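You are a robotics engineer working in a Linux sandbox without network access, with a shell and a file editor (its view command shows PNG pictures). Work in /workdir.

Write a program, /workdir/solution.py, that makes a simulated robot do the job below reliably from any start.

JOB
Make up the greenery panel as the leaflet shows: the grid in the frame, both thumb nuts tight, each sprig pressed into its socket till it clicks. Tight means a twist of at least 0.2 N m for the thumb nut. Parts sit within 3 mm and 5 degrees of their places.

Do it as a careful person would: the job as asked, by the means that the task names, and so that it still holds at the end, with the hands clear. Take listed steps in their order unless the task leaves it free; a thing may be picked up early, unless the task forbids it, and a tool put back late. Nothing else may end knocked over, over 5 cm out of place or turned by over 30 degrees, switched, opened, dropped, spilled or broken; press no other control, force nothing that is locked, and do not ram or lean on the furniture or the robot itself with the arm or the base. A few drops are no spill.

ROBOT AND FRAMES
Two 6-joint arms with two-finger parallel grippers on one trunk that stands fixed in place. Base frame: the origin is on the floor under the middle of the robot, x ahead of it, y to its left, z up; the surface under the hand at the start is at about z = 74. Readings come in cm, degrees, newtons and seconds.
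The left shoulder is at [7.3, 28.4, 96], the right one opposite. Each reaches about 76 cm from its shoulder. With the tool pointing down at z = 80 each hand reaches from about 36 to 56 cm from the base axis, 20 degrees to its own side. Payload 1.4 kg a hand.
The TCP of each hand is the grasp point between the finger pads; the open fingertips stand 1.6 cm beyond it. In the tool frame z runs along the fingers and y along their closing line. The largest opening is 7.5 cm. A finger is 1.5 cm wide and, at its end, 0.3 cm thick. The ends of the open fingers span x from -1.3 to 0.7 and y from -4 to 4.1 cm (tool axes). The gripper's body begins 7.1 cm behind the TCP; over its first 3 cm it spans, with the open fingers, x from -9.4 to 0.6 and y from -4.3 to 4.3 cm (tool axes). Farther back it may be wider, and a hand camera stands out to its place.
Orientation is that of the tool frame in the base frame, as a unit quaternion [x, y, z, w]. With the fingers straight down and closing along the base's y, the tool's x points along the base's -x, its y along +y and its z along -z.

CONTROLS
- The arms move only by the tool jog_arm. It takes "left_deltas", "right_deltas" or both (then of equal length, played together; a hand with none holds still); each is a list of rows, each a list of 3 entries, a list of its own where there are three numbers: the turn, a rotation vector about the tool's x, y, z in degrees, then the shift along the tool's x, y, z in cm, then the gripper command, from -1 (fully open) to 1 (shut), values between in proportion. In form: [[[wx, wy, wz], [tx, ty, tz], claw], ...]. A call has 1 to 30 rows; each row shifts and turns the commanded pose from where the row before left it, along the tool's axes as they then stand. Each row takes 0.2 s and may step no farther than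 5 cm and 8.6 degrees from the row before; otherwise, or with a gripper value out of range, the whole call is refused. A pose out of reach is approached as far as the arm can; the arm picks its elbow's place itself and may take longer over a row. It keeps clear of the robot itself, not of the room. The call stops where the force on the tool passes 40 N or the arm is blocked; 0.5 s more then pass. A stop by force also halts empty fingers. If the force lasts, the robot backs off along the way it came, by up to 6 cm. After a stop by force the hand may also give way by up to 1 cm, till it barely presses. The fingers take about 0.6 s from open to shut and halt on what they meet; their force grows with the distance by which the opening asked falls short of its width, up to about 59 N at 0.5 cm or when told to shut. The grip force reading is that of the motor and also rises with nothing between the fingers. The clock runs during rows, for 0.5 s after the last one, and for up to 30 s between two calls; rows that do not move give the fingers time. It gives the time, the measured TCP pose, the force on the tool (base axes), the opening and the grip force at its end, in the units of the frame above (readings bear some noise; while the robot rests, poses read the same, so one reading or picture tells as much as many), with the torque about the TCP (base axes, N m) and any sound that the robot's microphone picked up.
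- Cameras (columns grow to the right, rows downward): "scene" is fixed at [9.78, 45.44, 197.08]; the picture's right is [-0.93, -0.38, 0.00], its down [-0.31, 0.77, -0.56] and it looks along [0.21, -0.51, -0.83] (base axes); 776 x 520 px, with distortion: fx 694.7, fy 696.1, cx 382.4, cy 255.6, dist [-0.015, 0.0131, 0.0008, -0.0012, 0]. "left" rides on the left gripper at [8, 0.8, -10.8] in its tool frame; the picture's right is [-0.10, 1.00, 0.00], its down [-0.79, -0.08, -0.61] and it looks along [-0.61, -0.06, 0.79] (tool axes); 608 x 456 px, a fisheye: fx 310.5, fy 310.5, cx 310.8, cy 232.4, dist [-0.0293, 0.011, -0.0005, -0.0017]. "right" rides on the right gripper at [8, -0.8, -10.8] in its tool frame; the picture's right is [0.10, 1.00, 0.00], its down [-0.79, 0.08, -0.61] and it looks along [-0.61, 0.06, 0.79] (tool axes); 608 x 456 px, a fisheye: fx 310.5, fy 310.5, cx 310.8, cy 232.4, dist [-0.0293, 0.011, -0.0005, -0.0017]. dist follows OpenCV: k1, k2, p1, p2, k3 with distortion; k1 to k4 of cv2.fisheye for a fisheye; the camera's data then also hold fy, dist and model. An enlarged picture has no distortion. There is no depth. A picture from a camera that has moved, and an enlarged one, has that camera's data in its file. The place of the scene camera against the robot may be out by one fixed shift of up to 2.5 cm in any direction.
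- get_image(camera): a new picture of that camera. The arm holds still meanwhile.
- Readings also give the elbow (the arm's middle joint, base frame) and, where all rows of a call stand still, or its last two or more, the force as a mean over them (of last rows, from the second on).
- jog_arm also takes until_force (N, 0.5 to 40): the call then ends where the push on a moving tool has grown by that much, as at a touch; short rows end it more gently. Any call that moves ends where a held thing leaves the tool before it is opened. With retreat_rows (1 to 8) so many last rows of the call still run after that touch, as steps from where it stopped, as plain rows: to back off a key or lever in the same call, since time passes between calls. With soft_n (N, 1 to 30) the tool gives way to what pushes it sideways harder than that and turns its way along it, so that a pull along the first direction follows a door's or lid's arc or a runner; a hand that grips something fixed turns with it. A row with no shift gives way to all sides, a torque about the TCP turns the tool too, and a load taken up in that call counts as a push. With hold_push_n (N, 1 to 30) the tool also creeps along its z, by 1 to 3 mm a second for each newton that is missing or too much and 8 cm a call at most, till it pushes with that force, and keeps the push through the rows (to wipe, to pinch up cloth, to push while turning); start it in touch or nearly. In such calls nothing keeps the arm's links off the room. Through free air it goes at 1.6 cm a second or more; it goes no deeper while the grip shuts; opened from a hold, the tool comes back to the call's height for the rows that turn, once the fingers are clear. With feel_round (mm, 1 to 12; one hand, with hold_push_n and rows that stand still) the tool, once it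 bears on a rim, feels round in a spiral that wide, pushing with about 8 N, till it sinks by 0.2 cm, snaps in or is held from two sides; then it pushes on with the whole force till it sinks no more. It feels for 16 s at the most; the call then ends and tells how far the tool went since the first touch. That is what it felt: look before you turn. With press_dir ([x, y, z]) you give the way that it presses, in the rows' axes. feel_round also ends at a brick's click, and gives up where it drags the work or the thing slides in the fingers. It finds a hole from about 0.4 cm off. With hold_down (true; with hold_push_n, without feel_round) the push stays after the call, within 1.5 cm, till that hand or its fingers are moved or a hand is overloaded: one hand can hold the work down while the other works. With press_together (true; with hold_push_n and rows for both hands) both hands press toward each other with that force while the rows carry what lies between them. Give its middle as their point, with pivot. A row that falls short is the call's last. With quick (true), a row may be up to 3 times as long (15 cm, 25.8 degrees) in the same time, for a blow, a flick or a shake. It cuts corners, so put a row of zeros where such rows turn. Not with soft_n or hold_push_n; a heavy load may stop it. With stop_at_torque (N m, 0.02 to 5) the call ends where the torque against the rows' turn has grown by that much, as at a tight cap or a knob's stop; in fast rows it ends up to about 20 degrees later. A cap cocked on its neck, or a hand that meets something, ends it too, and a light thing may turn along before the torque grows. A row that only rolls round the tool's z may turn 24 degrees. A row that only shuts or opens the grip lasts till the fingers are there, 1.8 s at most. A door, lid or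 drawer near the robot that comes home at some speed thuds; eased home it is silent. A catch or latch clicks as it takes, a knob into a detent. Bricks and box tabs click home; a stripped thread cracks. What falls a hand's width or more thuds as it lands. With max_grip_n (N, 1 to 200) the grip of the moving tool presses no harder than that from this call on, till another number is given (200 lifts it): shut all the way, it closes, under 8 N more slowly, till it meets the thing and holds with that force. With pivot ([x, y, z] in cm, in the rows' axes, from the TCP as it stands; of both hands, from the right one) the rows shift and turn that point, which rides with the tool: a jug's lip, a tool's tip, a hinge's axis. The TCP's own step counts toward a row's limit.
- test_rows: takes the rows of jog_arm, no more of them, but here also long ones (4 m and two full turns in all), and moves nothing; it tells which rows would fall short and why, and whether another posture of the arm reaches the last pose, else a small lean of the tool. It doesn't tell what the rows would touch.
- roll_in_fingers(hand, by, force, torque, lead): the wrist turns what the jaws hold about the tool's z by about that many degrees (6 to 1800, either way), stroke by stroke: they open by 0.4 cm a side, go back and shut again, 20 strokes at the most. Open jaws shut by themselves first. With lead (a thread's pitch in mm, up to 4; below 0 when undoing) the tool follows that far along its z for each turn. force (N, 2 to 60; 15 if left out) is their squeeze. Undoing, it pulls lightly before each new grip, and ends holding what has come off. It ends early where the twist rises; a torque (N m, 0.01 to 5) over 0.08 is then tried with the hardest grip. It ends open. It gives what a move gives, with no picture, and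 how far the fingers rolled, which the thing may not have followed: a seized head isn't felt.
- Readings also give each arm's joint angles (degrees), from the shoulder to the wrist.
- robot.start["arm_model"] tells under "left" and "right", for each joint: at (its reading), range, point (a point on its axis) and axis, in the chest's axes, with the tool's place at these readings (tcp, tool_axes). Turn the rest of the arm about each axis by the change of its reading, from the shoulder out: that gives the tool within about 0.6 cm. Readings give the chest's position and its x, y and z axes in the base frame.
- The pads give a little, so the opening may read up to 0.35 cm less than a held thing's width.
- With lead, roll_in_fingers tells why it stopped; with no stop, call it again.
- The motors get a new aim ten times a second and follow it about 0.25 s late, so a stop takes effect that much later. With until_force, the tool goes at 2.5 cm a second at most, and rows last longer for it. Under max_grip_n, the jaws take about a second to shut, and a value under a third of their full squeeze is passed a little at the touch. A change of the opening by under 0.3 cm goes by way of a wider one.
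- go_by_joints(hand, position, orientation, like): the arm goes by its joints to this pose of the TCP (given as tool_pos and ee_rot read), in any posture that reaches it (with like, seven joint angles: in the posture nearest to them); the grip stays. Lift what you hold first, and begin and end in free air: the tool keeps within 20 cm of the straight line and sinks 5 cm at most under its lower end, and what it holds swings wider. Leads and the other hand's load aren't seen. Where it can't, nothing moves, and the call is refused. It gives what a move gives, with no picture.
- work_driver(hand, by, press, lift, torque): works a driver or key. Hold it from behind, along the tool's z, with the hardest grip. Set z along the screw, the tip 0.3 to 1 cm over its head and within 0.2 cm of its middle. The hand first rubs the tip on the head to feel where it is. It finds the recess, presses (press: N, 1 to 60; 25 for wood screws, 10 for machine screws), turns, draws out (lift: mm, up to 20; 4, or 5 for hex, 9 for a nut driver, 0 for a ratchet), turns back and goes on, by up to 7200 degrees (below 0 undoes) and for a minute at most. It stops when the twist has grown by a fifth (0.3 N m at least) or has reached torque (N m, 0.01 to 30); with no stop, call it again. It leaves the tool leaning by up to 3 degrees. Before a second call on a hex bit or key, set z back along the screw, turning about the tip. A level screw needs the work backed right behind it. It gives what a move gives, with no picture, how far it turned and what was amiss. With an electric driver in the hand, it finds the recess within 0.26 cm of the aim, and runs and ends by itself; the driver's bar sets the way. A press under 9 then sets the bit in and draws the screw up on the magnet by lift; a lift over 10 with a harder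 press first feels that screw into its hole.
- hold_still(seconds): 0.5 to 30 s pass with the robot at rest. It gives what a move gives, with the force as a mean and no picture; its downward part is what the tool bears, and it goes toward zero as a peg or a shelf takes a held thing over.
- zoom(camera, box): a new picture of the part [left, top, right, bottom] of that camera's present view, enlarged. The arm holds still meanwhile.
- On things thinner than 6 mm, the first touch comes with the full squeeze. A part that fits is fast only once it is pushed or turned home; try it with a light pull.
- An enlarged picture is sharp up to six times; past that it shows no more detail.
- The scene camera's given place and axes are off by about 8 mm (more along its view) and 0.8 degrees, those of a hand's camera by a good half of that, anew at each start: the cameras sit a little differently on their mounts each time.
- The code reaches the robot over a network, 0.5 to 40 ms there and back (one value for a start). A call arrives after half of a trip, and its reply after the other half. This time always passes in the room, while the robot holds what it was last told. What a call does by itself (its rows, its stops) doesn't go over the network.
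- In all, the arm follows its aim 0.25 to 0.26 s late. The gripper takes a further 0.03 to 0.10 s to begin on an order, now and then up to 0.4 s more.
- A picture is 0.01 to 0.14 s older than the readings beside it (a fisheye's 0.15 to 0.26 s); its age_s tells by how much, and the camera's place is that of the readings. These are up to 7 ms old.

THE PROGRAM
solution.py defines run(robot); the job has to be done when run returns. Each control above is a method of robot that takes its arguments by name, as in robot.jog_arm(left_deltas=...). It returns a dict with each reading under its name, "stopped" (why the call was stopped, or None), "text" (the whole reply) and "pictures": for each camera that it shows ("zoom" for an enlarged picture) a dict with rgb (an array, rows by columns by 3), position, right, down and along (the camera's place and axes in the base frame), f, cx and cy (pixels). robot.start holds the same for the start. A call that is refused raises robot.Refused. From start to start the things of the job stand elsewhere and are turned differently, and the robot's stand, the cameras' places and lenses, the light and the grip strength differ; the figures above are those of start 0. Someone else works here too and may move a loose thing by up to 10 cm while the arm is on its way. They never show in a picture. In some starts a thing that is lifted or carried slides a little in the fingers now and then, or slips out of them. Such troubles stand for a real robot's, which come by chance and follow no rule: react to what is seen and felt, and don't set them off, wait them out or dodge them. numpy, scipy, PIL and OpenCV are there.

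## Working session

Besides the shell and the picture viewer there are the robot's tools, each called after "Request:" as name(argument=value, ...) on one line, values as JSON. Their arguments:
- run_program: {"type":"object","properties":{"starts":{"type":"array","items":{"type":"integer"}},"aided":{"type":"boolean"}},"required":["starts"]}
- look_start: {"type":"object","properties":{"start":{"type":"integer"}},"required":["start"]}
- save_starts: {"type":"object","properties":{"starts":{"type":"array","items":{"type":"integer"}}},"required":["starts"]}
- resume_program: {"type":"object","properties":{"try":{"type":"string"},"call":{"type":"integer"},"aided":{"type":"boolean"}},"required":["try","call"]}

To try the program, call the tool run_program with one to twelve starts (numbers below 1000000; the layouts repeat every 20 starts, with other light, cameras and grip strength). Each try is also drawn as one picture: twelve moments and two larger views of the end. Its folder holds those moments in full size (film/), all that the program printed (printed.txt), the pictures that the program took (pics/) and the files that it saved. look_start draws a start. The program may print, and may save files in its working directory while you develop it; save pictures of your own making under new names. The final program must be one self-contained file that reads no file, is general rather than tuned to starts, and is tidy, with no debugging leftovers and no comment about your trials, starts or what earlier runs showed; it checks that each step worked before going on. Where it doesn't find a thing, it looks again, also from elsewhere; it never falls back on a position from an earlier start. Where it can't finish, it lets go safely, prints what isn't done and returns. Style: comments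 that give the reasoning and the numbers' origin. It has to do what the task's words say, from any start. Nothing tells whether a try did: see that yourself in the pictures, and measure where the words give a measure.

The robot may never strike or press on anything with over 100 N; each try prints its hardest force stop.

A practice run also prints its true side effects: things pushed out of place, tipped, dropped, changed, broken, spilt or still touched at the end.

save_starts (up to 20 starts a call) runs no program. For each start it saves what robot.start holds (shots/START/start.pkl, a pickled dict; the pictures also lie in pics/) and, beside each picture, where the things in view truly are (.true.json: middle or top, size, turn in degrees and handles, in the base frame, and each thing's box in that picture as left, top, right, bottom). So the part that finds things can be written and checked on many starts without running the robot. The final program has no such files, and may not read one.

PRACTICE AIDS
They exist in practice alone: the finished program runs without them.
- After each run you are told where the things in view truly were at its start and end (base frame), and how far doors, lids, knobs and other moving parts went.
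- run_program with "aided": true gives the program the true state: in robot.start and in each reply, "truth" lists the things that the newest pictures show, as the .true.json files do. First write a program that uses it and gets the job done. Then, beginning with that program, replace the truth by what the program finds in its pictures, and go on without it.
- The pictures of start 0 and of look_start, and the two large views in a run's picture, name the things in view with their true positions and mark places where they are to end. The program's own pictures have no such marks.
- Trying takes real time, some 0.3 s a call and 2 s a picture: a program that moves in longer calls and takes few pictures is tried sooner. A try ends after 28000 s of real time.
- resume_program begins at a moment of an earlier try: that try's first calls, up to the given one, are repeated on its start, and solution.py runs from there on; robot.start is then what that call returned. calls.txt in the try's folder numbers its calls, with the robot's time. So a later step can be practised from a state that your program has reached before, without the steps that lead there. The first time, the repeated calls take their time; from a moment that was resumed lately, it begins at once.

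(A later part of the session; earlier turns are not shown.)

```bash
cd /workdir; sed -n 60,460p solution.py
```

```text
def atan2d(y, x):
    return np.degrees(np.arctan2(y, x))


def angle_between(a, b):
    return atan2d(norm(np.cross(a, b)), np.sum(a * b, -1))


def rot(vector):
    return Rotation.from_rotvec(vector, degrees=True).as_matrix()


def rotvec(matrix):
    return Rotation.from_matrix(matrix).as_rotvec(degrees=True)


def about(axis, angle):
    """Rotation matrices about the x, y or z axis (0, 1, 2), for any array of angles."""
    i, j = (axis + 1) % 3, (axis + 2) % 3
    R = np.zeros(np.shape(angle) + (3, 3))
    R[..., axis, axis] = 1
    R[..., i, i] = R[..., j, j] = cosd(angle)
    R[..., j, i] = sind(angle)
    R[..., i, j] = -R[..., j, i]
    return R


def swing(a, b):
    """The smallest rotation that takes direction a to direction b."""
    return rot(unit(np.cross(a, b) + [1e-9, 0, 0]) * angle_between(a, b))


def pose(R, p):
    T = np.zeros(np.broadcast_shapes(np.shape(R)[:-2], np.shape(p)[:-1]) + (4, 4))
    T[..., :3, :3], T[..., :3, 3], T[..., 3, 3] = R, p, 1
    return T


def shift(p):
    return pose(np.eye(3), p)


def flat_pose(x, y, yaw, z):
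    return pose(about(2, yaw), [x, y, z])


def raised(T, height):
    return shift(height * UP) @ T


def yaw_of(T):
    return atan2d(T[..., 1, 0], T[..., 0, 0])


def inv(T):
    Rt = np.swapaxes(T[..., :3, :3], -1, -2)
    return pose(Rt, -(Rt @ T[..., :3, 3:])[..., 0])


def apply(T, points):
    """Points carried by one pose, or (n x 3) points by each of several poses."""
    if T.ndim == 2:
        return np.asarray(points, float) @ T[:3, :3].T + T[:3, 3]
    return np.asarray(points, float) @ np.swapaxes(T[..., :3, :3], -1, -2) + T[..., None, :3, 3]


def nudge(T, x):
    """T turned by x[:3] and shifted by x[3:6] in its own axes."""
    return T @ pose(rot(x[:3]), x[3:6])


def lattice(*axes):
    """All combinations of the given values, one per row."""
    return np.stack(np.meshgrid(*axes, indexing="ij"), -1).reshape(-1, len(axes)).astype(float)


# ---------------------------------------------------------------------------
# The parts. Sizes were measured in enlarged pictures; each origin is the
# middle of the part's underside, with x along its long side.
# ---------------------------------------------------------------------------

TABLE = 74.0                       # height of the work surface, as the task gives it

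FRAME_OUTER = (14.5, 9.78)         # half length and half width
FRAME_INNER = (13.0, 8.26)
FRAME_RIM, FRAME_FLOOR = 2.08, 0.9  # heights of the rim and of the back board

PITCH, ROW = 6.8, 5.89             # the sockets form equilateral triangles
GRID_BORDER = (12.6, 7.9)          # middle lines of the outer bars
BAR = 0.31                         # width and height of a bar
SOCKET_RADIUS, SOCKET_TOP = 0.65, 1.77
STUD_X = 11.22                     # the eyes and the studs lie on the long middle line
STUD_RADIUS, STUD_TOP = 0.29, 2.7
EYE_RADIUS, EYE_TOP = 0.85, 0.8
NECK_RADIUS, BORE_RADIUS = 0.76, 0.315     # of a nut
NUT_REST = 58                      # its tilt when it lies on the rims of its head and its neck
STEM_RADIUS, STEM_LENGTH = 0.28, 1.2
COLLAR_RADIUS, COLLAR_LENGTH = 0.63, 1.0
SPRIG_HEIGHT = 3.85                # from the stem's tip to the middle of the head
SPRIG_REST = 57                    # its tilt when it lies on its head and the stem's tip
FLATNESS = np.array([1, 1, 0.83])  # a head is a flattened ball

# Nuts and sprigs have their origin in the middle of the head and z pointing away from the foot.
# Each kind: its colour, how many there are, the head's radius, and its middle over the foot.
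Kind = namedtuple("Kind", "name colour count radius height")
NUT = Kind("thumb nut", "yellow", 2, 1.25, 1.4)
WHITE = Kind("white sprig", "white", 1, 2.17, SPRIG_HEIGHT)
YELLOW = Kind("yellow sprig", "yellow", 4, 2.35, SPRIG_HEIGHT)
PURPLE = Kind("purple sprig", "purple", 2, 2.17, SPRIG_HEIGHT)
BOXWOOD = Kind("boxwood sprig", "boxwood", 4, 2.25, SPRIG_HEIGHT)

# The leaflet's steps 4 to 7 with the sockets of its view from above. The pattern is the
# same after half a turn, so it does not matter which way round the grid lies.
PLANTING = {
    WHITE: [(0, 0)],
    YELLOW: [(PITCH, 0), (-PITCH, 0), (PITCH / 2, ROW), (-PITCH / 2, -ROW)],
    PURPLE: [(-PITCH / 2, ROW), (PITCH / 2, -ROW)],
    BOXWOOD: [(1.5 * PITCH, ROW), (1.5 * PITCH, -ROW), (-1.5 * PITCH, ROW), (-1.5 * PITCH, -ROW)],
}
SOCKETS = np.array([socket for sockets in PLANTING.values() for socket in sockets], float)


# ---------------------------------------------------------------------------
# Arm kinematics. Lengths and ranges are those of robot.start["arm_model"].
# ---------------------------------------------------------------------------

SIDE = {"left": -1, "right": 1}    # the two arms' joints 1, 5 and 6 count in opposite senses
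UPPER_ARM, FOREARM, WRIST, CRANK = 26.40, 25.22, 7.40, 13.76
WRIST_TO_TCP = np.array([4.40, 0.0, 16.63])
# The elbow is straight at CRANK degrees. It is kept 22 degrees from there, as the lever by which
# joint friction shows as a force on the tool goes to nothing in a straight arm.
JOINT_LOW = np.array([-148.0, -88.0, 36.0, -88.0, 2.0, -118.0])
JOINT_HIGH = np.array([173.0, 118.0, 175.0, 88.0, 178.0, 118.0])
# The robot's own base plate, which reaches over the table's edge: its corners and its top.
PLATE_LOW, PLATE_HIGH, PLATE_TOP = (-9.0, -44.0), (16.0, 44.0), 86.0


def shoulder(hand):
    return np.array([6.0, -30.0 * SIDE[hand], 96.0])


def forward(hand, q):
    """TCP poses for joint angles (... x 6)."""
    q, side = np.asarray(q, float), SIDE[hand]
    links = np.cumsum(q[..., 1:4], -1) - [0, CRANK, 0]
    lengths = np.array([UPPER_ARM, FOREARM, WRIST])
    radius, heading = 2.0 + sind(links) @ lengths, side * q[..., 0]
    wrist = np.stack([radius * cosd(heading), radius * sind(heading), cosd(links) @ lengths], -1)
    R = (about(2, heading) @ about(1, links[..., 2])
         @ about(0, side * (q[..., 4] - 90)) @ about(2, side * q[..., 5]))
    return pose(R, shoulder(hand) + wrist + R @ WRIST_TO_TCP)


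def inverse(hand, T):
    """Joint angles for TCP poses; the elbow comes out straight where a pose is too far."""
    R, side = T[..., :3, :3], SIDE[hand]
    wrist = T[..., :3, 3] - R @ WRIST_TO_TCP - shoulder(hand)
    heading = atan2d(wrist[..., 1], wrist[..., 0])
    local = about(2, -heading) @ R
    pitch = atan2d(local[..., 0, 2], local[..., 2, 2]) % 360
    lean = -np.degrees(np.arcsin(np.clip(local[..., 1, 2], -1, 1)))
    roll = atan2d(local[..., 1, 0], local[..., 1, 1])
    r = norm(wrist[..., :2]) - 2.0 - WRIST * sind(pitch)
    z = wrist[..., 2] - WRIST * cosd(pitch)
    cosine = np.clip((r * r + z * z - UPPER_ARM ** 2 - FOREARM ** 2) / (2 * UPPER_ARM * FOREARM), -1, 1)
    bend = np.degrees(np.arccos(cosine))
    upper = atan2d(r, z) - atan2d(FOREARM * sind(bend), UPPER_ARM + FOREARM * cosine)
    elbow = bend + CRANK
    return np.stack([side * heading, upper, elbow, pitch - upper - elbow, 90 + side * lean, side * roll], -1)


def joint_margin(q):
    return np.minimum(q - JOINT_LOW, JOINT_HIGH - q).min(-1)


def hand_axes(heading, lean):
    """Fingers that close along a level line and lean from straight down toward the heading.

    The camera is on the side away from the heading, so a lean brings it lower.
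    """
    return about(2, heading) @ about(1, 180.0 - np.asarray(lean))


def nominal_mount(hand):
    """The hand camera's pose in the tool frame, as the task gives it."""
    side = SIDE[hand]
    along = unit([-0.609, 0.060 * side, 0.791])
    down = unit(np.cross(along, [0.0975 * side, 0.995, 0.0]))
    return pose(np.column_stack([np.cross(down, along), down, along]), [8.0, -0.8 * side, -10.8])


class ArmErrors:
    """How an arm truly stands for given motor readings.

    The numbers are the joints' offsets, their sag under the arm's weight, the turn and shift
    of the arm's foot, the turn of the camera about the fingertips, a scale, and a shift of the
    hand on the wrist. Fitted to views of the grid and the frame they bring the readings' error
    from degrees and centimetres down to about 0.2 degrees and 0.1 cm. SPREAD is the size to be
    expected of each.
    """
    SPREAD = np.array([1, 1, 1, 3, 2, 2, 0.5, 0.5, 0.6, 0.4, 0.5, 0.6, 0.3, 0.5, 0.5, 0.4, 0.2, 0.3, 0.1, 0.002,
                       0.15, 0.1, 0.05])

    def __init__(self, hand):
        self.hand = hand
        self.values = np.zeros(len(self.SPREAD))
        self.mount_at_tips = nominal_mount(hand)

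    def tool(self, q, values=None):
        x = self.values if values is None else values
        links = np.cumsum(q[..., 1:4], -1) - [0, CRANK, 0]
        upper, fore, tool = np.moveaxis(sind(links), -1, 0)
        # Each joint sags with the level reach of the links beyond it.
        levers = np.stack([1.3 * upper + fore + 0.3 * tool, fore + 0.3 * tool, tool,
                           cosd(q[..., 4]) * cosd(links[..., 2])], -1)
        bent = q + x[:6]
        bent[..., 1:5] += x[6:10] * levers
        foot = shoulder(self.hand)
        T = pose(rot(x[10:13]), x[13:16]) @ shift(-foot) @ forward(self.hand, bent) @ shift(x[20:23])
        T[..., :3, 3] = foot + T[..., :3, 3] * (1 + x[19])
        return T

    def mount(self, values=None):
        x = self.values if values is None else values
        return pose(rot(x[16:19]), Fingers.TIP) @ shift(-Fingers.TIP) @ self.mount_at_tips

    def reading(self, T):
        """The pose to command so that the tool truly stands at T."""
        aim = T
        for _ in range(3):
            q = inverse(self.hand, aim)
            aim = forward(self.hand, q) @ inv(self.tool(q)) @ T
        return aim


# ---------------------------------------------------------------------------
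# Pictures and colours
# ---------------------------------------------------------------------------

def log_colour(rgb):
    """log(R/G), log(B/G) and log brightness; shade changes only the last of them."""
    logs = np.log(rgb + 4.0)       # the 4 calms the grain of nearly black pixels
    return np.stack([logs[..., 0] - logs[..., 1], logs[..., 2] - logs[..., 1], logs[..., 1]], -1)


def table_colour(rgb):
    """The table is the bluest large thing in view; its colour takes out a camera's cast."""
    colours = log_colour(cv2.GaussianBlur(rgb.astype(np.float32), (0, 0), 1.0)).reshape(-1, 3)
    colours = colours[(colours[:, 2] > 3.6) & (np.abs(colours[:, 1]) < 0.3)]
    blueness = colours[:, 1] - colours[:, 0]
    return np.median(colours[blueness > np.percentile(blueness, 97) - 0.12], 0)


def above(value, limit, width):
    """A soft 'value > limit', from 0 to 1."""
    return np.clip(0.5 + (value - limit) / width, 0.0, 1.0)


def likeness(colours, name):
    """How much colours, taken relative to the table's, look like the named material (0 to 1).

    Typical (red, blue) values: hand and grid (0.16, -0.15), white flower and paper
    (0.16, -0.26), wood (0.38, -0.54), yellow grass and brass (0.35, -1.3), boxwood
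    (-0.25, -0.9), purple (0.45, 0.5). The limits lie halfway between neighbours.
    """
    red, blue, light = np.moveaxis(colours, -1, 0)
    if name == "table":
        return above(blue - red, -0.17, 0.1) * above(0.2, np.hypot(red, blue), 0.06)
    if name == "hand":
        return above(0.14, np.hypot(red - 0.16, blue + 0.15), 0.1) * above(-0.1, light, 0.3)
    if name == "wood":
        return above(red, 0.26, 0.1) * above(-0.27, blue, 0.1) * above(blue, -0.85, 0.15)
    if name == "yellow":
        return above(-0.82, blue, 0.2) * above(red, 0.15, 0.1) * above(0.65, red, 0.1)
    if name == "boxwood":
        return above(-0.25, blue, 0.15) * above(0.29, np.abs(red + 0.26), 0.1)
    if name == "stem":             # light thrown back by wood moves it from (-0.2, -0.4) to (0.1, -1.0)
        return above(-0.19, red + 0.45 * blue, 0.1) * above(0.2, red, 0.1)
    if name == "purple":
        return above(red + blue, 0.33, 0.2) * above(blue, -0.05, 0.1)
    if name == "white":
        return above(0.11, np.abs(red - 0.16), 0.06) * above(0.17, np.abs(blue + 0.31), 0.06)
    raise ValueError(name)


def sample(image, uv):
    """The image's values at pixel positions (... x 2), interpolated."""
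    flat = np.clip(uv, -1e4, 1e4, dtype=np.float32).reshape(-1, 2)
    count = len(flat)
    flat = np.pad(flat, ((0, 1000 - count % 1000), (0, 0))).reshape(-1, 1000, 2)
    values = cv2.remap(image, flat, None, cv2.INTER_LINEAR, borderMode=cv2.BORDER_REPLICATE)
    return values.reshape((-1,) + image.shape[2:])[:count].reshape(uv.shape[:-1] + image.shape[2:])


def finger_corners(side, gap):
    """Corners of one finger's plate in the tool frame: straight toward the camera, slanted behind."""
    outline = [(0.7, 1.6, 0.3), (-0.45, 1.6, 0.3), (-4.3, -3.0, 1.0), (-7.0, -6.5, 1.6), (0.7, -6.5, 2.3)]
    return np.array([(x, side * (gap / 2 + y), z) for x, z, thick in outline for y in (0, thick)])


HAND_BODY = lattice([-11.5, 0.9], [-5.0, 5.0], [-6.3, -10.5])


class Picture:
    """A picture with its lens; T is the camera's pose as well as it is known."""

    def __init__(self, data, tint, arm=None):
        self.rgb, self.tint, self.arm = data["rgb"], tint, arm
        self.size = np.array(self.rgb.shape[1::-1])
        self.focal = np.array([data["f"], data.get("fy", data["f"])])
        self.centre = np.array([data["cx"], data["cy"]]) - 0.5    # given from the pixels' corners
        self.model, self.dist = data.get("model"), data.get("dist")
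        axes = np.column_stack([data["right"], data["down"], data["along"]])
        self.stand = pose(Rotation.from_matrix(axes).as_matrix(), data["position"])
        if arm:
            self.q, self.gap = arm.q, arm.gap

    @property
    def T(self):
        return self.arm.errors.tool(self.q) @ self.arm.errors.mount() if self.arm else self.stand

    def pixels(self, P):
        """Pixel positions of points given in the camera's axes."""
        k = self.dist
        if self.model == "fisheye":
            r = np.hypot(P[..., 0], P[..., 1]) + 1e-9
            theta = np.arctan2(r, P[..., 2])
            xy = P[..., :2] * (theta * self.fisheye_gain(theta) / r)[..., None]
        else:
            xy = P[..., :2] / np.maximum(P[..., 2:], 1e-2)
            if self.model:
                x, y = xy[..., 0], xy[..., 1]
                r2 = np.minimum(x * x + y * y, 1.0)
                gain = 1 + r2 * (k[0] + r2 * (k[1] + r2 * k[4]))
                xy = np.stack([x * gain + 2 * k[2] * x * y + k[3] * (r2 + 2 * x * x),
                               y * gain + k[2] * (r2 + 2 * y * y) + 2 * k[3] * x * y], -1)
        return xy * self.focal + self.centre

    def fisheye_gain(self, theta):
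        k, t2 = self.dist, np.minimum(theta, 1.4) ** 2
        return 1 + t2 * (k[0] + t2 * (k[1] + t2 * (k[2] + t2 * k[3])))

    def rays(self, uv):
        """Unit lines of sight, in the camera's axes, through pixel positions."""
        xy = (np.asarray(uv, float) - self.centre) / self.focal
        if self.model == "fisheye":
            r = theta = norm(xy)[..., None] + 1e-9
            for _ in range(5):
                theta = r / self.fisheye_gain(theta)
            return np.concatenate([xy / r * np.sin(theta), np.cos(theta)], -1)
        ray = np.concatenate([xy, np.ones_like(xy[..., :1])], -1)
        for _ in range(3 if self.model else 0):
            ray[..., :2] += xy - (self.pixels(ray) - self.centre) / self.focal
        return unit(ray)

    def project(self, points):
        return self.pixels(apply(inv(self.T), points))

    def on_plane(self, uv, z):
        T = self.T
        ray = self.rays(uv) @ T[:3, :3].T
        return T[:3, 3] + ray * ((z - T[2, 3]) / ray[..., 2:])

    @cached_property
    def smooth(self):
        return cv2.GaussianBlur(self.rgb.astype(np.float32), (0, 0), 0.8 if self.model else 1.3)

    def mask(self, name):
        return likeness(log_colour(self.smooth) - self.tint, name).astype(np.float32)

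    @cached_property
    def clear(self):
        """1 where the picture shows the room, 0 at its border and on the camera's own hand."""
        clear = np.zeros(self.size[::-1], np.uint8)
        clear[2:-2, 2:-2] = 1
        if self.model == "fisheye":      # its corners are black
            clear &= cv2.circle(np.zeros_like(clear), tuple(self.centre.astype(int).tolist()), 332, 1, -1)
        if self.arm:
            to_camera = inv(self.arm.errors.mount())
            for corners in (finger_corners(1, self.gap), finger_corners(-1, self.gap), HAND_BODY):
                for triangle in itertools.combinations(apply(to_camera, corners), 3):
                    rim = np.linspace(triangle, np.roll(triangle, -1, 0), 4, False, axis=1).reshape(-1, 3)
                    cv2.fillPoly(clear, [np.clip(self.pixels(rim), -3e4, 3e4).astype(np.int32)], 0)
        return clear.astype(np.float32)

    def without(self, things, margin=0.2):
        """The same picture, with the things' heads counted as out of view."""
        pic = copy(self)
        pic.clear = self.clear.copy()
        for thing in things:
            radius = (thing.kind.radius + margin) * self.focal[0] / norm(thing.centre - self.T[:3, 3])
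            centre = np.clip(self.project(thing.centre), -1e4, 1e4)
            cv2.circle(pic.clear, centre.astype(int).tolist(), int(radius) + 2, 0, -1)
        return pic

    def sees(self, uv):
        return sample(self.clear, uv) > 0.99


# ---------------------------------------------------------------------------
# Fitting the parts' outlines to pictures
```

```bash
cd /workdir; sed -n 460,860p solution.py
```

```text
# Fitting the parts' outlines to pictures
# ---------------------------------------------------------------------------
# A shape has outline(eye): points on its visible edges as seen from eye, with the direction
# of the edge and the outward side at each; and contrast(points, inner, outer): how much the
# colours on the two sides of an edge look like its own at those points. Its swell is how much
# larger or smaller it may look all round, which must not be taken for nearer or farther.

def straight(a, b, outward, spacing, trim=0.0):
    """Outline rows (point, direction, outward) along the line from a to b."""
    a, b = np.asarray(a, float), np.asarray(b, float)
    length, along = norm(b - a), unit(b - a)
    steps = np.linspace(trim, length - trim, max(2, round((length - 2 * trim) / spacing)))
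    return np.array([(a + t * along, along, outward) for t in steps])


def arc(centre, radius, toward, span, count):
    """Outline rows on a level circle, within span degrees of the direction toward."""
    outward = about(2, np.linspace(-span, span, count)) @ unit(np.multiply(toward, [1, 1, 0]))
    return np.stack([centre + radius * outward, np.cross(UP, outward), outward], 1)


def flanks(eye, foot, top, radius, spacing):
    """Outline rows on both sides of a cylinder."""
    side = unit(np.cross(np.subtract(top, foot), eye - foot))
    return np.concatenate([straight(foot + radius * s, top + radius * s, s, spacing) for s in (side, -side)])


def post(eye, foot, top, radius):
    """Outline rows all round an upright cylinder."""
    foot, top = np.asarray(foot, float), np.asarray(top, float)
    return np.concatenate([arc(top, radius, (top - eye) * np.sign(eye[2] - top[2]), 80, 18),
                           arc(foot, radius, (eye - foot) * np.sign(eye[2] - foot[2]), 80, 18),
                           flanks(eye, foot + 0.1 * UP, top - 0.1 * UP, radius, 0.1)])


def find_edges(pic, shape, T, reach):
    """Search across a shape's outline (at pose T in the camera's axes) for its true edges.

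    Returns the outline points that were found, for each the normal of the plane through the
    camera and the edge, and the number of points that were in view.
    """
    rows = shape.outline(inv(T)[:3, 3])
    points = apply(T, rows[:, 0])
    across = unit(np.cross(points, rows[:, 1] @ T[:3, :3].T))
    across *= np.sign(np.sum(across * (rows[:, 2] @ T[:3, :3].T), 1))[:, None]
    # Samples lie half a blur width apart; the two sides' colours are read four samples off.
    step = np.median(norm(np.vstack([points, T[:3, 3]]))) / pic.focal[0] * (0.5 if pic.model else 1.2)
    half = int(max(reach / step, 3)) + 4
    offsets = np.arange(-half, half + 1) * step
    uv = pic.pixels(points[:, None] + across[:, None] * offsets[:, None])
    rgb = sample(pic.smooth, uv)
    colours = log_colour(rgb) - pic.tint
    slope = norm(rgb[:, 5:-3] - rgb[:, 3:-5])
    in_view = pic.sees(uv) | isinstance(shape, Fingers)
    fitting = shape.contrast(rows[:, 0], colours[:, :-8], colours[:, 8:]) * in_view[:, :-8] * in_view[:, 8:]
    peak = (slope[:, 1:-1] >= slope[:, :-2]) & (slope[:, 1:-1] > slope[:, 2:])
    merit = peak * (fitting * slope)[:, 1:-1] * (1 - 0.5 * (offsets[5:-5] / offsets[-5]) ** 2)
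    n, best = np.arange(len(rows)), merit.argmax(1) + 1
    found = (merit.max(1) > 0) & (fitting[n, best] > 0.5)
    before, at, after = slope[n, best - 1], slope[n, best], slope[n, best + 1]
    offset = offsets[best + 4] + 0.5 * step * (before - after) / np.minimum(before - 2 * at + after, -1e-6)
    sight = unit(points + across * offset[:, None])
    normals = unit(across - sight * np.sum(across * sight, 1)[:, None])
    return rows[found, 0], normals[found], int(np.sum(in_view[:, half - 4] & in_view[:, half + 4]))


class Fit:
    """The pose place(x) that lays a shape's outline on its edges in the pictures.

    x is held near 0 within spread. reaches are the search widths, round by round. The pose is
    in the frame in which the cameras are given (the room if they are left out). support is
    the share of the visible outline that lies on edges, count the number of such points.
    """

    def __init__(self, pics, shape, place, spread, reaches, cameras=None):
        views = [inv(T) for T in cameras or [pic.T for pic in pics]]
        spread = np.asarray(spread, float)
        x = np.zeros(len(spread) + 1)      # in units of spread; the last is the swell
        for reach in reaches:
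            found = [find_edges(pic, shape, view @ place(x[:-1] * spread), reach) for pic, view in zip(pics, views)]
            distance = np.mean([norm((view @ place(x[:-1] * spread))[:3, 3]) for view in views])
            scale = reach / 5 / distance

            def misses(y):
                T, swell = place(y[:-1] * spread), y[-1] * shape.swell
                return np.concatenate([np.sum(unit(apply(view @ T, points) + swell * normals) * normals, 1)
                                       for view, (points, normals, _) in zip(views, found)]) / scale

            for _ in range(4):     # Gauss-Newton steps in which stray edges count for little
                miss = misses(x)
                slopes = np.column_stack([(misses(x + d) - miss) / 1e-4 for d in np.eye(len(x)) * 1e-4])
                weighted = slopes.T / (1 + miss ** 2) / 10     # about 10 neighbours share one error
                x = x - np.linalg.solve(weighted @ slopes + np.eye(len(x)), weighted @ miss + x)
        self.x, self.T = x[:-1] * spread, place(x[:-1] * spread)
        self.covariance = np.linalg.inv(weighted @ slopes + np.eye(len(x)))[:-1, :-1] * np.outer(spread, spread)
        self.count = int(np.sum(np.abs(misses(x)) < 2))
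        self.support = self.count / max(1, sum(seen for _, _, seen in found))


def fit_near(pics, shape, guess, turn, level, height, reaches):
    """A fit round a guess that may be tilted and turned by turn (two angles), and shifted by level and height."""
    return Fit(pics, shape, lambda x: pose(guess[:3, :3] @ rot(x[:3]), guess[:3, 3] + x[3:]),
               [turn[0], turn[0], turn[1], level, level, height], reaches)


def pinpoint(pic, shape, near, level, reaches):
    """Where an upright thing of known height stands; near, if the picture does not show it."""
    fit = fit_near([pic], shape, shift(near), (0, 0), level, 0.04, reaches)
    return fit.T[:3, 3] if fit.support > 0.35 else near


class Fingers:
    """The outline of the open fingers' last 2.5 cm, in the tool frame."""
    swell = 0.0
    TIP = np.array([0.7, 0.0, 1.6])     # midway between the corners nearest the camera
    # Each edge: its ends, with y counted from the pad, and its outward side.
    EDGES = [((0.7, 0.33, 1.3), (0.7, 0.78, -1.1), (0, 1, 0)), ((0.7, 0.1, 1.62), (0.7, 0.2, 1.62), (0.8, 0, 0.6)),
             ((0.6, 0, 1.51), (-0.3, 0, 1.45), (0, -1, 0)), ((-0.42, 0, 1.33), (-2.0, 0, -0.62), (0, -1, 0))]

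    def __init__(self, gap):
        rows = np.concatenate([straight(a, b, out, 0.2) for a, b, out in self.EDGES])
        rows[:, 0, 1] += gap / 2
        self.rows = np.concatenate([rows, rows * [1, -1, 1]])

    def outline(self, eye):
        return self.rows

    @staticmethod
    def contrast(points, inner, outer):
        return (likeness(inner, "hand") * above(norm(outer - inner), 0.18, 0.1)
                * above(outer[..., 2], inner[..., 2], 0.2))


def find_mount(hand, pics):
    """The camera's true pose in the tool frame, from where the fingers show in its pictures."""
    fingers, mount = Fingers(pics[0].gap), nominal_mount(hand)
    grey = np.mean([pic.mask("hand") for pic in pics], 0)     # the background changes, the fingers stay
    sideways = np.arange(-1.4, 1.41, 0.07)                    # three times the mount's usual error
    shifts = lattice(sideways, sideways, np.arange(-1.8, 1.81, 0.3)) @ mount[:3, :3].T
    contrast = sum(-d * sample(grey, pics[0].pixels(apply(inv(mount), shifts + point + d * outward)))
                   for point, _, outward in fingers.rows for d in (-0.12, 0.12))
    tip = fingers.TIP + shifts[contrast.argmax()]
    fit = Fit(pics, fingers, lambda x: pose(about(2, x[3]), tip + x[:3]) @ shift(-fingers.TIP),
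              [0.3] * 4, (0.2, 0.12, 0.08), [mount] * len(pics))
    if fit.support < 0.4:
        raise Trouble(f"the {hand} camera does not show its fingers")
    return inv(fit.T) @ mount


class Frame:
    """The wooden frame: its outline and that of its back board within the rim."""
    swell = 0.0
    cue_height, repeats = 1.5, ()
    least_count, least_support = 120, 0.55

    @staticmethod
    def outline(eye):
        rows = []
        for axis, sign in itertools.product((0, 1), (1, -1)):
            out, along = np.eye(3)[axis] * sign, np.eye(3)[1 - axis]
            # A wall that faces the eye is seen down to its foot; otherwise its top edge shows.
            for half, z in ((FRAME_OUTER, 0.0 if eye @ out > FRAME_OUTER[axis] else FRAME_RIM),
                            (FRAME_INNER, FRAME_RIM if eye @ out > FRAME_INNER[axis] else FRAME_FLOOR)):
                middle, end = out * half[axis] + UP * z, along * half[1 - axis]
                edge = straight(middle - end, middle + end, out, 0.5, 0.6)
                if z == 0.0:       # a grey stop on the table hides the middle of each side's foot
                    edge = edge[np.abs(edge[:, 0] @ along) > 0.68 * half[1 - axis]]
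                rows.append(edge)
        return np.concatenate(rows)

    @staticmethod
    def contrast(points, inner, outer):
        outside = np.any(np.abs(points[:, :2]) > np.add(FRAME_INNER, 0.5), 1)[:, None]
        brown_in, brown_out = (above(side[..., 0], 0.26, 0.1) for side in (inner, outer))
        lighter = inner[..., 2] - outer[..., 2]
        return brown_in * np.where(outside, 1 - brown_out, brown_out * above(lighter, 0.1, 0.1))

    @staticmethod
    def cue(pic, uv):
        return sample(pic.mask("wood") - pic.mask("table"), uv)

    @staticmethod
    def pattern(xy):
        beyond = (np.abs(xy) - FRAME_OUTER).max(-1)
        return (beyond < 0) * np.where(beyond > -3, 1.0, 0.3) - (beyond > 0) * (beyond < 3)


class Studs:
    """The flanks of the frame's two studs, bright steel against the wood; the held grid hides their ends."""
    swell = 0.03

    @staticmethod
    def outline(eye):
        feet = np.array([(x, 0, FRAME_FLOOR + 0.1) for x in (STUD_X, -STUD_X)])
        return np.concatenate([flanks(eye, foot, foot + 1.4 * UP, STUD_RADIUS, 0.05) for foot in feet])

    @staticmethod
    def contrast(points, inner, outer):
        return above(outer[..., 0] - inner[..., 0], 0.06, 0.04) * above(inner[..., 2] - outer[..., 2], -0.6, 0.2)


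def grid_bars():
    """The grid's long bars as outline rows on their middle lines, clear of the sockets."""
    (x, y), z, rows = GRID_BORDER, BAR / 2, []
    for side in (1, -1):
        inner = [((0, 0), (side * PITCH, 0)), ((side * PITCH, 0), (side * STUD_X, 0))]
        for k in (-PITCH, 0, PITCH):
            corners = [(k, 0), (k - PITCH / 2, side * ROW), (k + PITCH / 2, side * ROW)]
            inner += itertools.combinations(corners, 2)
        border = [((-x, side * y), (x, side * y)), ((side * x, -y), (side * x, y))]
        for bars, trim in ((inner, 1.3), (border, 0.6)):
            rows += [straight((*a, z), (*b, z), unit([a[1] - b[1], b[0] - a[0], 0]), 0.7, trim) for a, b in bars]
    return np.concatenate(rows)


class Grid:
    """The lattice grid: both edges of its dark bars, and the far rims of its sockets and eyes."""
    swell = 0.02
    cue_height, repeats = BAR / 2, about(2, np.arange(0, 360, 60)) @ [PITCH, 0, 0]
    least_count, least_support = 120, 0.45     # in the frame, the rim hides some of the outer bars
    BARS = grid_bars()

    @classmethod
    def outline(cls, eye):
        middle, along, side = cls.BARS.transpose(1, 0, 2)
        facing = np.sign(np.sum((eye - middle) * side, 1))[:, None]
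        corner = (side - facing * UP) * BAR / 2
        rows = [np.stack([middle + s * corner, along, s * side], 1) for s in (1, -1)]
        tops = [((*xy, SOCKET_TOP), SOCKET_RADIUS) for xy in SOCKETS]
        tops += [((x, 0, EYE_TOP), EYE_RADIUS) for x in (STUD_X, -STUD_X)]
        return np.concatenate(rows + [arc(top, radius, top - eye, 90, 7) for top, radius in tops])

    @staticmethod
    def contrast(points, inner, outer):
        return above(outer[..., 2] - inner[..., 2], 0.25, 0.2)

    @staticmethod
    def cue(pic, uv):
        light = log_colour(sample(pic.smooth, uv))[..., 2]
        return np.minimum(cv2.morphologyEx(light, cv2.MORPH_BLACKHAT, np.ones((7, 7))), 0.6)

    @classmethod
    def pattern(cls, xy):
        distance = KDTree(cls.BARS[:, 0, :2]).query(xy)[0]
        ridge, near = np.exp(-(distance / 0.7) ** 2), distance < 2.5
        return (ridge - ridge[near].mean()) * near


class PlantedGrid(Grid):
    """The grid as far as it shows between the sprigs' heads, which are given in its own frame."""

    def __init__(self, heads):
        self.heads, self.least_count = heads, Grid.least_count - 6 * len(heads)

    def outline(self, eye):
        rows = super().outline(eye)
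        for head in self.heads:
            rows = rows[norm(np.cross(head - eye, unit(rows[:, 0] - eye))) > YELLOW.radius + 0.3]
        return rows


class Socket:
    """One socket, about the middle of its top: dark against the wood, and its hole darker still."""
    swell = 0.02

    @staticmethod
    def outline(eye):
        return np.concatenate([post(eye, -SOCKET_TOP * UP, ZERO, SOCKET_RADIUS), arc(ZERO, 0.29, eye, 170, 30)])

    @staticmethod
    def contrast(points, inner, outer):
        return above(outer[..., 2] - inner[..., 2], 0.25, 0.2) * above(0.3, norm(inner[..., :2] - [0.14, -0.25]), 0.1)


class Stud:
    """One stud, about the middle of its chamfered end, as far as it stands out of the grid's dark eye."""
    swell = 0.03

    @staticmethod
    def outline(eye):
        return np.concatenate([flanks(eye, -0.9 * UP, -0.15 * UP, STUD_RADIUS, 0.05), arc(ZERO, 0.15, -eye, 50, 12)])

    @staticmethod
    def contrast(points, inner, outer):
        on_eye = above(inner[..., 2] - outer[..., 2], 0.4, 0.2) * above(0.3, inner[..., 0], 0.1)
        return np.maximum(Studs.contrast(points, inner, outer), on_eye) * (1 - likeness(outer, NUT.colour))


class Nut:
    """A thumb nut's head, as much of its neck as stands out from behind that, and its bore's nearer end.

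    From above, only the bore tells which way up it is.
    """
    swell = 0.01

    @staticmethod
    def outline(eye):
        neck = post(eye, -NUT.height * UP, -0.6 * UP, NECK_RADIUS)
        sight = neck[:, None, 0] + np.linspace(-3, 3, 40)[:, None] * unit(eye)
        on_head = ((norm(sight[..., :2]) < 1.3) & (np.abs(sight[..., 2]) < 0.7)).any(1)
        end = (0.6 if eye[2] > 0 else -NUT.height) * UP
        bore = arc(end, BORE_RADIUS, eye, 170, 18 * (abs(unit(eye - end)[2]) > 0.3))
        return np.concatenate([post(eye, -0.595 * UP, 0.595 * UP, 1.267), neck[~on_head], bore])

    @staticmethod
    def contrast(points, inner, outer):
        return np.where(norm(points[:, None, :2]) < 0.5,
                        above(norm(outer - inner), 0.2, 0.1) * likeness(outer, NUT.colour),
                        above(outer[..., 1] - inner[..., 1], 0.25, 0.2) * above(inner[..., 0], 0.05, 0.1))


class Head:
    """A sprig's head, apart from where the stem stands out from it."""
    swell = 0.2

    def __init__(self, kind):
        self.kind = kind

    def outline(self, eye):
        ball = arc(ZERO, self.kind.radius, (1, 0, 0), 178.5, 120) @ swing(UP, eye / FLATNESS).T
        return ball[ball[:, 2, 2] > -0.85] * FLATNESS

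    def contrast(self, points, inner, outer):
        return likeness(inner, self.kind.colour) * (1 - likeness(outer, self.kind.colour))


class Stem(Head):
    """A sprig's green stem and collar, as far as they show. Both have a chamfer of about 0.08 cm."""
    swell = 0.02
    TIP, SHOULDER = -SPRIG_HEIGHT * UP, (STEM_LENGTH - SPRIG_HEIGHT) * UP

    def outline(self, eye):
        outward = (eye - self.TIP) * np.sign(eye[2] - self.TIP[2])
        stem = np.concatenate([arc(self.TIP, STEM_RADIUS - 0.07, outward, 70, 9),
                               flanks(eye, self.TIP + 0.1 * UP, self.SHOULDER - 0.1 * UP, STEM_RADIUS, 0.1)])
        rim = arc(self.SHOULDER, COLLAR_RADIUS - 0.1, outward, 75, 21)
        collar = flanks(eye, self.SHOULDER + 0.15 * UP, self.SHOULDER + (COLLAR_LENGTH - 0.1) * UP, COLLAR_RADIUS, 0.1)
        sight = stem[:, None, 0] - self.SHOULDER + np.linspace(-2, 2, 41)[:, None] * unit(eye - self.TIP)
        on_collar = (norm(sight[..., :2]) < COLLAR_RADIUS) & (sight[..., 2] > 0.03)
        rows = np.concatenate([stem[~on_collar.any(1)], rim[:5], rim[-5:], collar])
        return rows[self.shows(rows[:, 0], eye)]

    def shows(self, points, eye):
        """Whether points are neither behind the head nor, if that is green too, in front of it."""
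        points, sight = points / FLATNESS, unit((eye - points) / FLATNESS)
        in_front = (np.sum(points * sight, -1) > 0) & (self.kind != BOXWOOD)
        return in_front | (norm(np.cross(points, sight)) > self.kind.radius + 0.2)

    def contrast(self, points, inner, outer):
        return likeness(inner, "stem") * (1 - likeness(outer, "stem"))


def match_from_above(pic, shape, z, near=None):
    """Rough pose of the frame or grid: its pattern is tried on the picture laid flat."""
    cell, half = 0.5, 42           # 21 cm from the middle holds either pattern at any turn
    if near is None:               # everything that the arms can reach
        low, high, yaws = np.array([10.0, -70.0]), np.array([75.0, 70.0]), np.arange(0, 180, 4)
    else:                          # before they are calibrated, the two arms may disagree by 8 cm
        low, high, yaws = near[:2, 3] - 9, near[:2, 3] + 9, yaw_of(near) + np.arange(-9, 10, 3)
    xs, ys = (np.arange(a - half * cell, b + half * cell, cell / 2) - cell / 4 for a, b in zip(low, high))
    xs, ys = xs[:len(xs) // 2 * 2], ys[:len(ys) // 2 * 2]
    uv = pic.project(lattice(xs, ys, [z + shape.cue_height])).reshape(len(xs), len(ys), 2)
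    cue = cv2.resize(shape.cue(pic, uv) * pic.sees(uv), None, fx=0.5, fy=0.5, interpolation=cv2.INTER_AREA)
    span = np.arange(-half, half + 1)
    cells = lattice(span, span).reshape(len(span), len(span), 2)
    pattern = shape.pattern(cells * cell).astype(np.float32)
    best = (-np.inf, None)
    for yaw in yaws:
        turned = sample(pattern, (cells @ about(2, yaw)[:2, :2])[..., ::-1] + half)
        scores = cv2.matchTemplate(cue, turned, cv2.TM_CCORR)
        if scores.max() > best[0]:
            place = low + np.array(np.unravel_index(scores.argmax(), scores.shape)) * cell
            best = (scores.max(), flat_pose(*place, yaw, z))
    return best[1]


def fit_panel(pic, shape, guess, reaches=(1.5, 1.0, 0.6, 0.35, 0.2)):
    """The frame's or grid's pose in one picture, or None if too little of it is made out."""
    fit = Fit([pic], shape, lambda x: nudge(guess, x), [3, 3, 3, 2, 2, 2], reaches)
    return fit if fit.count > shape.least_count and fit.support > shape.least_support else None


def seek_panel(pic, shape, guesses):
    """The best fit from rough guesses. The grid's lattice repeats: one pitch off, it still has a support of 0.55."""
    fits = [fit_panel(pic, shape, guess) for guess in guesses]
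    if not any(fit and fit.support > 0.62 for fit in fits):
        fits += [fit_panel(pic, shape, fit.T @ shift(step)) for fit in fits if fit for step in shape.repeats]
    return max(filter(None, fits), key=lambda fit: fit.count * fit.support, default=None)


# ---------------------------------------------------------------------------
# Self-calibration
# ---------------------------------------------------------------------------

class Panel:
    """The frame or the grid as it lies in one place, level at the height z. Its sightings calibrate the arms."""

    def __init__(self, shape, T, z):
        self.shape, self.rest = shape, shift(z * UP)
        self.place = np.array([T[0, 3], T[1, 3], yaw_of(T)])
```

```bash
cd /workdir; sed -n 860,1180p solution.py
```

```text
    def at(self, place):
        return flat_pose(*place, 0) @ self.rest

    @property
    def T(self):
        return self.at(self.place)


class Calibration:
    """Finds the arms' errors and the panels' places that agree with all sightings."""

    def __init__(self, arms):
        self.sightings = {arm: [] for arm in arms}
        self.panels = []

    def add(self, pic, panel, fit):
        if panel not in self.panels:
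            self.panels.append(panel)
        # The arm's model itself is good to about 0.12 degrees and 0.05 cm.
        weight = np.linalg.inv(np.linalg.cholesky(fit.covariance + np.diag([0.12] * 3 + [0.05] * 3) ** 2))
        self.sightings[pic.arm].append((pic.q, inv(pic.T) @ fit.T, self.panels.index(panel), weight))

    def solve(self):
        arms = [arm for arm, seen in self.sightings.items() if seen]
        data = [[np.array(column) for column in zip(*self.sightings[arm])] for arm in arms]
        count = len(arms) * len(ArmErrors.SPREAD)

        def split(y):
            return y[:count].reshape(len(arms), -1) * ArmErrors.SPREAD, y[count:].reshape(-1, 3)

        def misses(y):
            errors, places = split(y)
            panels = inv(np.array([panel.at(place) for place, panel in zip(places, self.panels)]))
            parts = [y[:count]]
            for arm, x, (q, in_camera, index, weight) in zip(arms, errors, data):
                off = panels[index] @ arm.errors.tool(q, x) @ arm.errors.mount(x) @ in_camera
                miss = np.einsum("nij,nj->ni", weight, np.hstack([rotvec(off[:, :3, :3]), off[:, :3, 3]]))
                parts.append((miss / (1 + (norm(miss)[:, None] / 5) ** 2) ** 0.4).ravel())   # a wrong one fades out
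            return np.concatenate(parts)

        start = [arm.errors.values / ArmErrors.SPREAD for arm in arms] + [panel.place for panel in self.panels]
        errors, places = split(least_squares(misses, np.concatenate(start), ftol=1e-3, max_nfev=25).x)
        for arm, x in zip(arms, errors):
            arm.errors.values = x
        for panel, place in zip(self.panels, places):
            panel.place = place


# ---------------------------------------------------------------------------
# Moving an arm
# ---------------------------------------------------------------------------

FULL_GAP = 7.5


class Arm:
    """One arm with its camera. Poses given to it and read from T are true ones, not readings."""

    def __init__(self, robot, hand):
        self.robot, self.hand = robot, hand
        self.errors = ArmErrors(hand)
        self.lens = Picture(robot.start["pictures"][hand], None)
        self.tint = table_colour(self.lens.rgb)
        self.claw = -1.0
        self.clicked = False       # whether a socket's catch has taken since the hand last took a thing
        self.pops = []             # where the hand was when a catch let go
        self.strain = []           # the (turn, shift) steps that have taken the command away from the hand
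        self.read(robot.start)

    def read(self, reply):
        self.reply = reply
        self.reading = pose(Rotation.from_quat(self.value("ee_rot")).as_matrix(), self.value("tool_pos"))
        self.q = inverse(self.hand, self.reading)     # finer than the rounded joint angles
        self.gap = self.value("finger_gap")
        return self.listen(reply)

    def listen(self, reply):
        for sound in re.findall("snap|pop", "".join(re.findall("heard.*", reply["text"]))):
            self.clicked, here = sound == "snap", self.T[:3, 3]
            self.pops = [place for place in self.pops if norm(place - here) > 2] + [here] * (sound == "pop")
        return reply

    def value(self, name):
        return self.reply[f"{self.hand}_{name}"]

    @property
    def T(self):
        return self.errors.tool(self.q)

    def jog(self, steps, **options):
        """Play (turn, shift) rows, 30 to a call, until they end or a call is stopped or falls short."""
        rows = [[list(map(float, turn)), list(map(float, move)), self.claw] for turn, move in steps]
        for first in range(0, len(rows), 30):
            self.read(self.robot.jog_arm(**{f"{self.hand}_deltas": rows[first:first + 30]}, **options))
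            if "left the tool" in (self.reply["stopped"] or ""):
                raise Trouble(f"what the {self.hand} hand held has slipped out")
            if self.reply["stopped"] or "out of reach" in self.reply["text"]:
                break
        return self.reply

    def follow(self, path, stride=3.0, turn=8.0, **options):
        """Go through the poses in straight pieces, at most stride cm and turn degrees a row."""
        steps, here, self.strain = [], self.reading, []
        for there in self.errors.reading(np.array(path)):
            way, spin = there[:3, 3] - here[:3, 3], rotvec(here[:3, :3].T @ there[:3, :3])
            n = int(max(norm(way) / stride, norm(spin) / turn)) + 1
            steps += [(spin / n, way / n @ here[:3, :3] @ rot(spin * i / n)) for i in range(n)]
            here = there
        return self.jog(steps, **options)

    def move(self, T, stride=1.5, **options):
        return self.follow([T], stride, **options)

    def move_by(self, way, stride=1.5, **options):
        n = int(norm(way) / stride) + 1
        return self.jog([(ZERO, np.divide(way, n) @ self.T[:3, :3])] * n, **options)

    def settle(self, T, within=0.1, degrees=0.7):
        """Go to T; small corrections take out the 1 to 2 mm that friction leaves. False if something is in the way."""
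        for _ in range(5):
            off = inv(self.T) @ T
            spin = rotvec(off[:3, :3])
            touching = norm(self.value("wrist_force")) > 14
            if norm((T - self.T)[:3, 3] * [1, 1, 0.5]) < within and norm(spin) < degrees or touching and self.is_at(T):
                break
            if norm(off[:3, 3]) > 0.4 or norm(spin) > 2:
                self.move(T, 0.7)
            else:
                self.jog([(0.7 * spin, 0.7 * off[:3, 3])])
            if self.reply["stopped"] or not self.is_at(T):
                return False
        return True

    def feel_to(self, T):
        """Go slowly to T where the hand may meet something; whether it got there."""
        for _ in range(2):         # a brush that is over at once stops a call as well
            if not self.move(T, 0.2, until_force=10)["stopped"]:
                break
        return norm((self.T - T)[:3, 3]) < 0.45

    def lower(self, T, force):
        """Go straight down to the height of T or till it pushes with force; gives the height still left."""
        for _ in range(2):
            left = self.T[2, 3] - T[2, 3]
            if left > 0.05 and not self.move_by(-left * UP, 0.2, until_force=force)["stopped"]:
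                break
        return self.T[2, 3] - T[2, 3]

    def feel_round(self, millimetres):
        """Press lightly downward and seek the way in."""
        self.jog([(ZERO, ZERO)] * 2, hold_push_n=4, feel_round=millimetres, press_dir=(-self.T[2, :3]).tolist())

    def feel_down(self, T):
        """Lower toward T, feeling round if it bears too early; gives the height still left."""
        if self.lower(T, 5) > 0.6:
            self.feel_round(3)
        return self.T[2, 3] - T[2, 3]

    def ease_down(self, T, force):
        """Sink toward T in short steps, till it is there, pushes with force or clicks.

        A step into something adds up to 5 N, and at rest friction shows as up to 3 N. The hand
        gives way to what pushes it sideways harder than that. The wrist bends by some degrees
        under the push, which each step turns back: a sprig that leans does not click.
        """
        unloaded, start = np.clip(self.value("wrist_force")[2], -3, 3), self.T
        for count in range(22):
            off, push = (T - self.T)[:3, 3], np.array(self.value("wrist_force"))
            if off[2] > -0.05 or self.clicked or count and push[2] - unloaded > force:
                break
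            way = [*(0.6 * off + 0.02 * (push - np.clip(push, -3, 3)))[:2], -0.16]
            step = np.array([0.6 * rotvec((inv(self.T) @ T)[:3, :3]), way @ self.T[:3, :3]])
            self.jog([step])
            self.strain.append(step)
        gone = inv(start) @ self.T
        self.strain.append(-np.array([rotvec(gone[:3, :3]), gone[:3, 3]]))

    def relax(self):
        """Stop pushing after ease_down; else the hand jumps by centimetres as it comes free."""
        strain, self.strain = sum(self.strain), []
        self.jog([-strain / 5] * 5)

    def pause(self, rows=1):
        """Stand still; a hand camera's picture is up to 0.26 s old."""
        return self.jog([(ZERO, ZERO)] * rows)

    def set_gap(self, gap):
        self.claw = float(np.clip(1 - 2 * gap / FULL_GAP, -1, 1))
        for _ in range(3):
            if abs(self.gap - gap) > 0.15:
                self.pause()

    def shut(self, force):
        self.claw = 1.0
        return self.jog([(ZERO, ZERO)] * 2, max_grip_n=force)

    def look(self):
        reply = self.listen(self.robot.get_image(camera=self.hand))
        return Picture(reply["pictures"][self.hand], self.tint, self)

    def zoom(self, point, radius):
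        """An enlarged picture of the room within radius of a point."""
        centre = apply(inv(self.T @ self.errors.mount()), point)
        uv = self.lens.pixels(centre + radius * np.array([[1, 0, 0], [-1, 0, 0], [0, 1, 0], [0, -1, 0]]))
        box = np.clip([uv.min(0), uv.max(0)], [[0, 0], [8, 8]], [self.lens.size - 8, self.lens.size])
        reply = self.listen(self.robot.zoom(camera=self.hand, box=box.ravel().tolist()))
        return Picture(reply["pictures"]["zoom"], self.tint, self)

    def station(self, azimuth, radius, z, heading=0.0, lean=0.0):
        """A tool pose given round the shoulder; heading counts from the arm's own direction."""
        return pose(hand_axes(azimuth + heading, lean),
                    shoulder(self.hand) * [1, 1, 0] + [radius * cosd(azimuth), radius * sind(azimuth), z])

    def sweep(self, start, end):
        """Poses from start to end, about a row apart, with all joints turning and the height changing evenly."""
        ends, count = inverse(self.hand, self.errors.reading(np.array([start, end]))), 20
        for _ in range(2):
            path = self.errors.tool(np.linspace(*ends, count))
            path[:, 2, 3] = np.linspace(start[2, 3], end[2, 3], count)
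            steps = inv(path[:-1]) @ path[1:]
            count = int(count * max(*norm(steps[:, :3, 3]) / 3.8, *norm(rotvec(steps[:, :3, :3])) / 8)) + 2
        outward = unit((path[:, :3, 3] - shoulder(self.hand)) * [1, 1, 0])
        for _ in range(4):
            path[:, :3, 3] += outward * np.maximum(1.5 - self.body_clearance(self.errors.reading(path)), 0)[:, None]
        return path

    def body_clearance(self, readings):
        """How far the camera is from where the robot stops it: 11 cm from the arm's foot and 2 cm from the plate."""
        camera = (readings @ [9.0, 0, -12.8, 1])[..., :3]
        off_plate = camera - np.clip(camera, [*PLATE_LOW, 0], [*PLATE_HIGH, PLATE_TOP])
        return np.minimum(norm((camera - shoulder(self.hand))[..., :2]) - 11, norm(off_plate) - 2)

    def margin(self, poses):
        """The joints' least distance from their stops, in the poses and a little above them; 0 or less if barred."""
        readings = self.errors.reading(poses)
        margin = np.minimum(*(joint_margin(inverse(self.hand, raised(readings, z))) for z in (0, 3.5)))
        return margin * (self.body_clearance(readings) > 1.5)

    def is_at(self, T):
        off = inv(self.T) @ T
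        return norm(off[:3, 3]) < 1.2 and norm(rotvec(off[:3, :3])) < 4

    def reachable(self, poses):
        """The poses, drawn in toward the shoulder and tilted as far as the joints' ranges demand."""
        inward = unit((shoulder(self.hand) - poses[:, :3, 3]) * [1, 1, 0])
        for _ in range(40):
            q = inverse(self.hand, self.errors.reading(poses))
            too_far = q[:, 2:3] < JOINT_LOW[2]
            if not too_far.any():
                break
            poses = shift(0.4 * too_far * inward) @ poses
        return self.errors.tool(np.clip(q, JOINT_LOW, JOINT_HIGH))

    def shy(self):
        """Back away upward and toward the middle of the arm's reach: nothing stands there."""
        offset = (self.T[:3, 3] - shoulder(self.hand)) * [1, 1, 0]
        self.move_by(np.clip(32 - norm(offset), -4, 4) * unit(offset) + 3 * UP, 1.0)


# ---------------------------------------------------------------------------
# Finding the loose parts, and what stands in the hands' way
# ---------------------------------------------------------------------------

WORK_LOW, WORK_HIGH = (10, -85), (85, 70)      # corners of the part of the table that is searched
LIKELY, CERTAIN = 0.55, 0.75                   # values of head_scores


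class Thing:
    """A nut or a sprig. centre is the middle of its head; axis points from its foot to there."""

    def __init__(self, kind, centre):
        self.kind, self.centre, self.axis = kind, np.asarray(centre, float), UP
        self.fitted = False

    @property
    def T(self):
        return pose(swing(UP, self.axis), self.centre)

    def balls(self):
        """Middles and radii of balls that hold it: the head, and the foot unless that is under it."""
        foot = [(self.centre - (self.kind.height - 0.7) * self.axis, 0.8)] if self.axis[2] < 0.9 else []
        return [(self.centre, self.kind.radius)] + foot


def circle(count, radius):
    angles = np.arange(count) * 360 / count
    return radius * np.column_stack([cosd(angles), sind(angles)])


def head_scores(pics, kind, points, twins=()):
    """How well a head of this kind at each point agrees with the pictures (1 at best).

    A head is a disc of its colour and size with no more of that colour round it. A corner of
    something large in the same colour reaches about 0.6. twins are known things of that colour.
    """
    total, weights = np.zeros(len(points)), np.zeros(len(points))
    disc = np.vstack([circle(4, 0.35), circle(12, 0.75)]) * (kind.radius - 0.1)
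    halo = circle(14, kind.radius + 0.7)
    for pic in pics:
        T = pic.T
        uv, distance = pic.project(points), norm(points - T[:3, 3])
        steepness = (T[2, 3] - points[:, 2]) / distance
        k = np.flatnonzero(pic.sees(uv) & (steepness > 0.35))
        scale = pic.focal[0] / distance[k, None, None]
        inner, outer = (np.float32(uv[k, None] + ring * scale) for ring in (disc, halo))
        bare = pic.without(twins).clear
        own = bare * pic.mask(kind.colour)
        # A green stem or another sprig in front of the head tells nothing either way.
        known = bare * (1 - np.max([pic.mask(name) for name in ("yellow", "boxwood") if name != kind.colour], 0))
        filled = sample(own, inner).mean(1) / np.maximum(sample(known, inner).mean(1), 0.5)
        weight = sample(pic.clear, outer).mean(1) ** 4 * steepness[k] ** 2
        total[k] += weight * (np.minimum(filled, 1) - sample(own, outer).mean(1))
        weights[k] += weight
    return total / (weights + 0.02)


def find_heads(pics, kind, low=WORK_LOW, high=WORK_HIGH, planted=(), twins=()):
    """(score, place) of everything that looks like a head of this kind, the best first."""
    xs, ys = (np.arange(a, b, 0.5) for a, b in zip(low, high))
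    # A nut may lie in the frame or on its rim, though that is less likely. A toppled sprig's head
```

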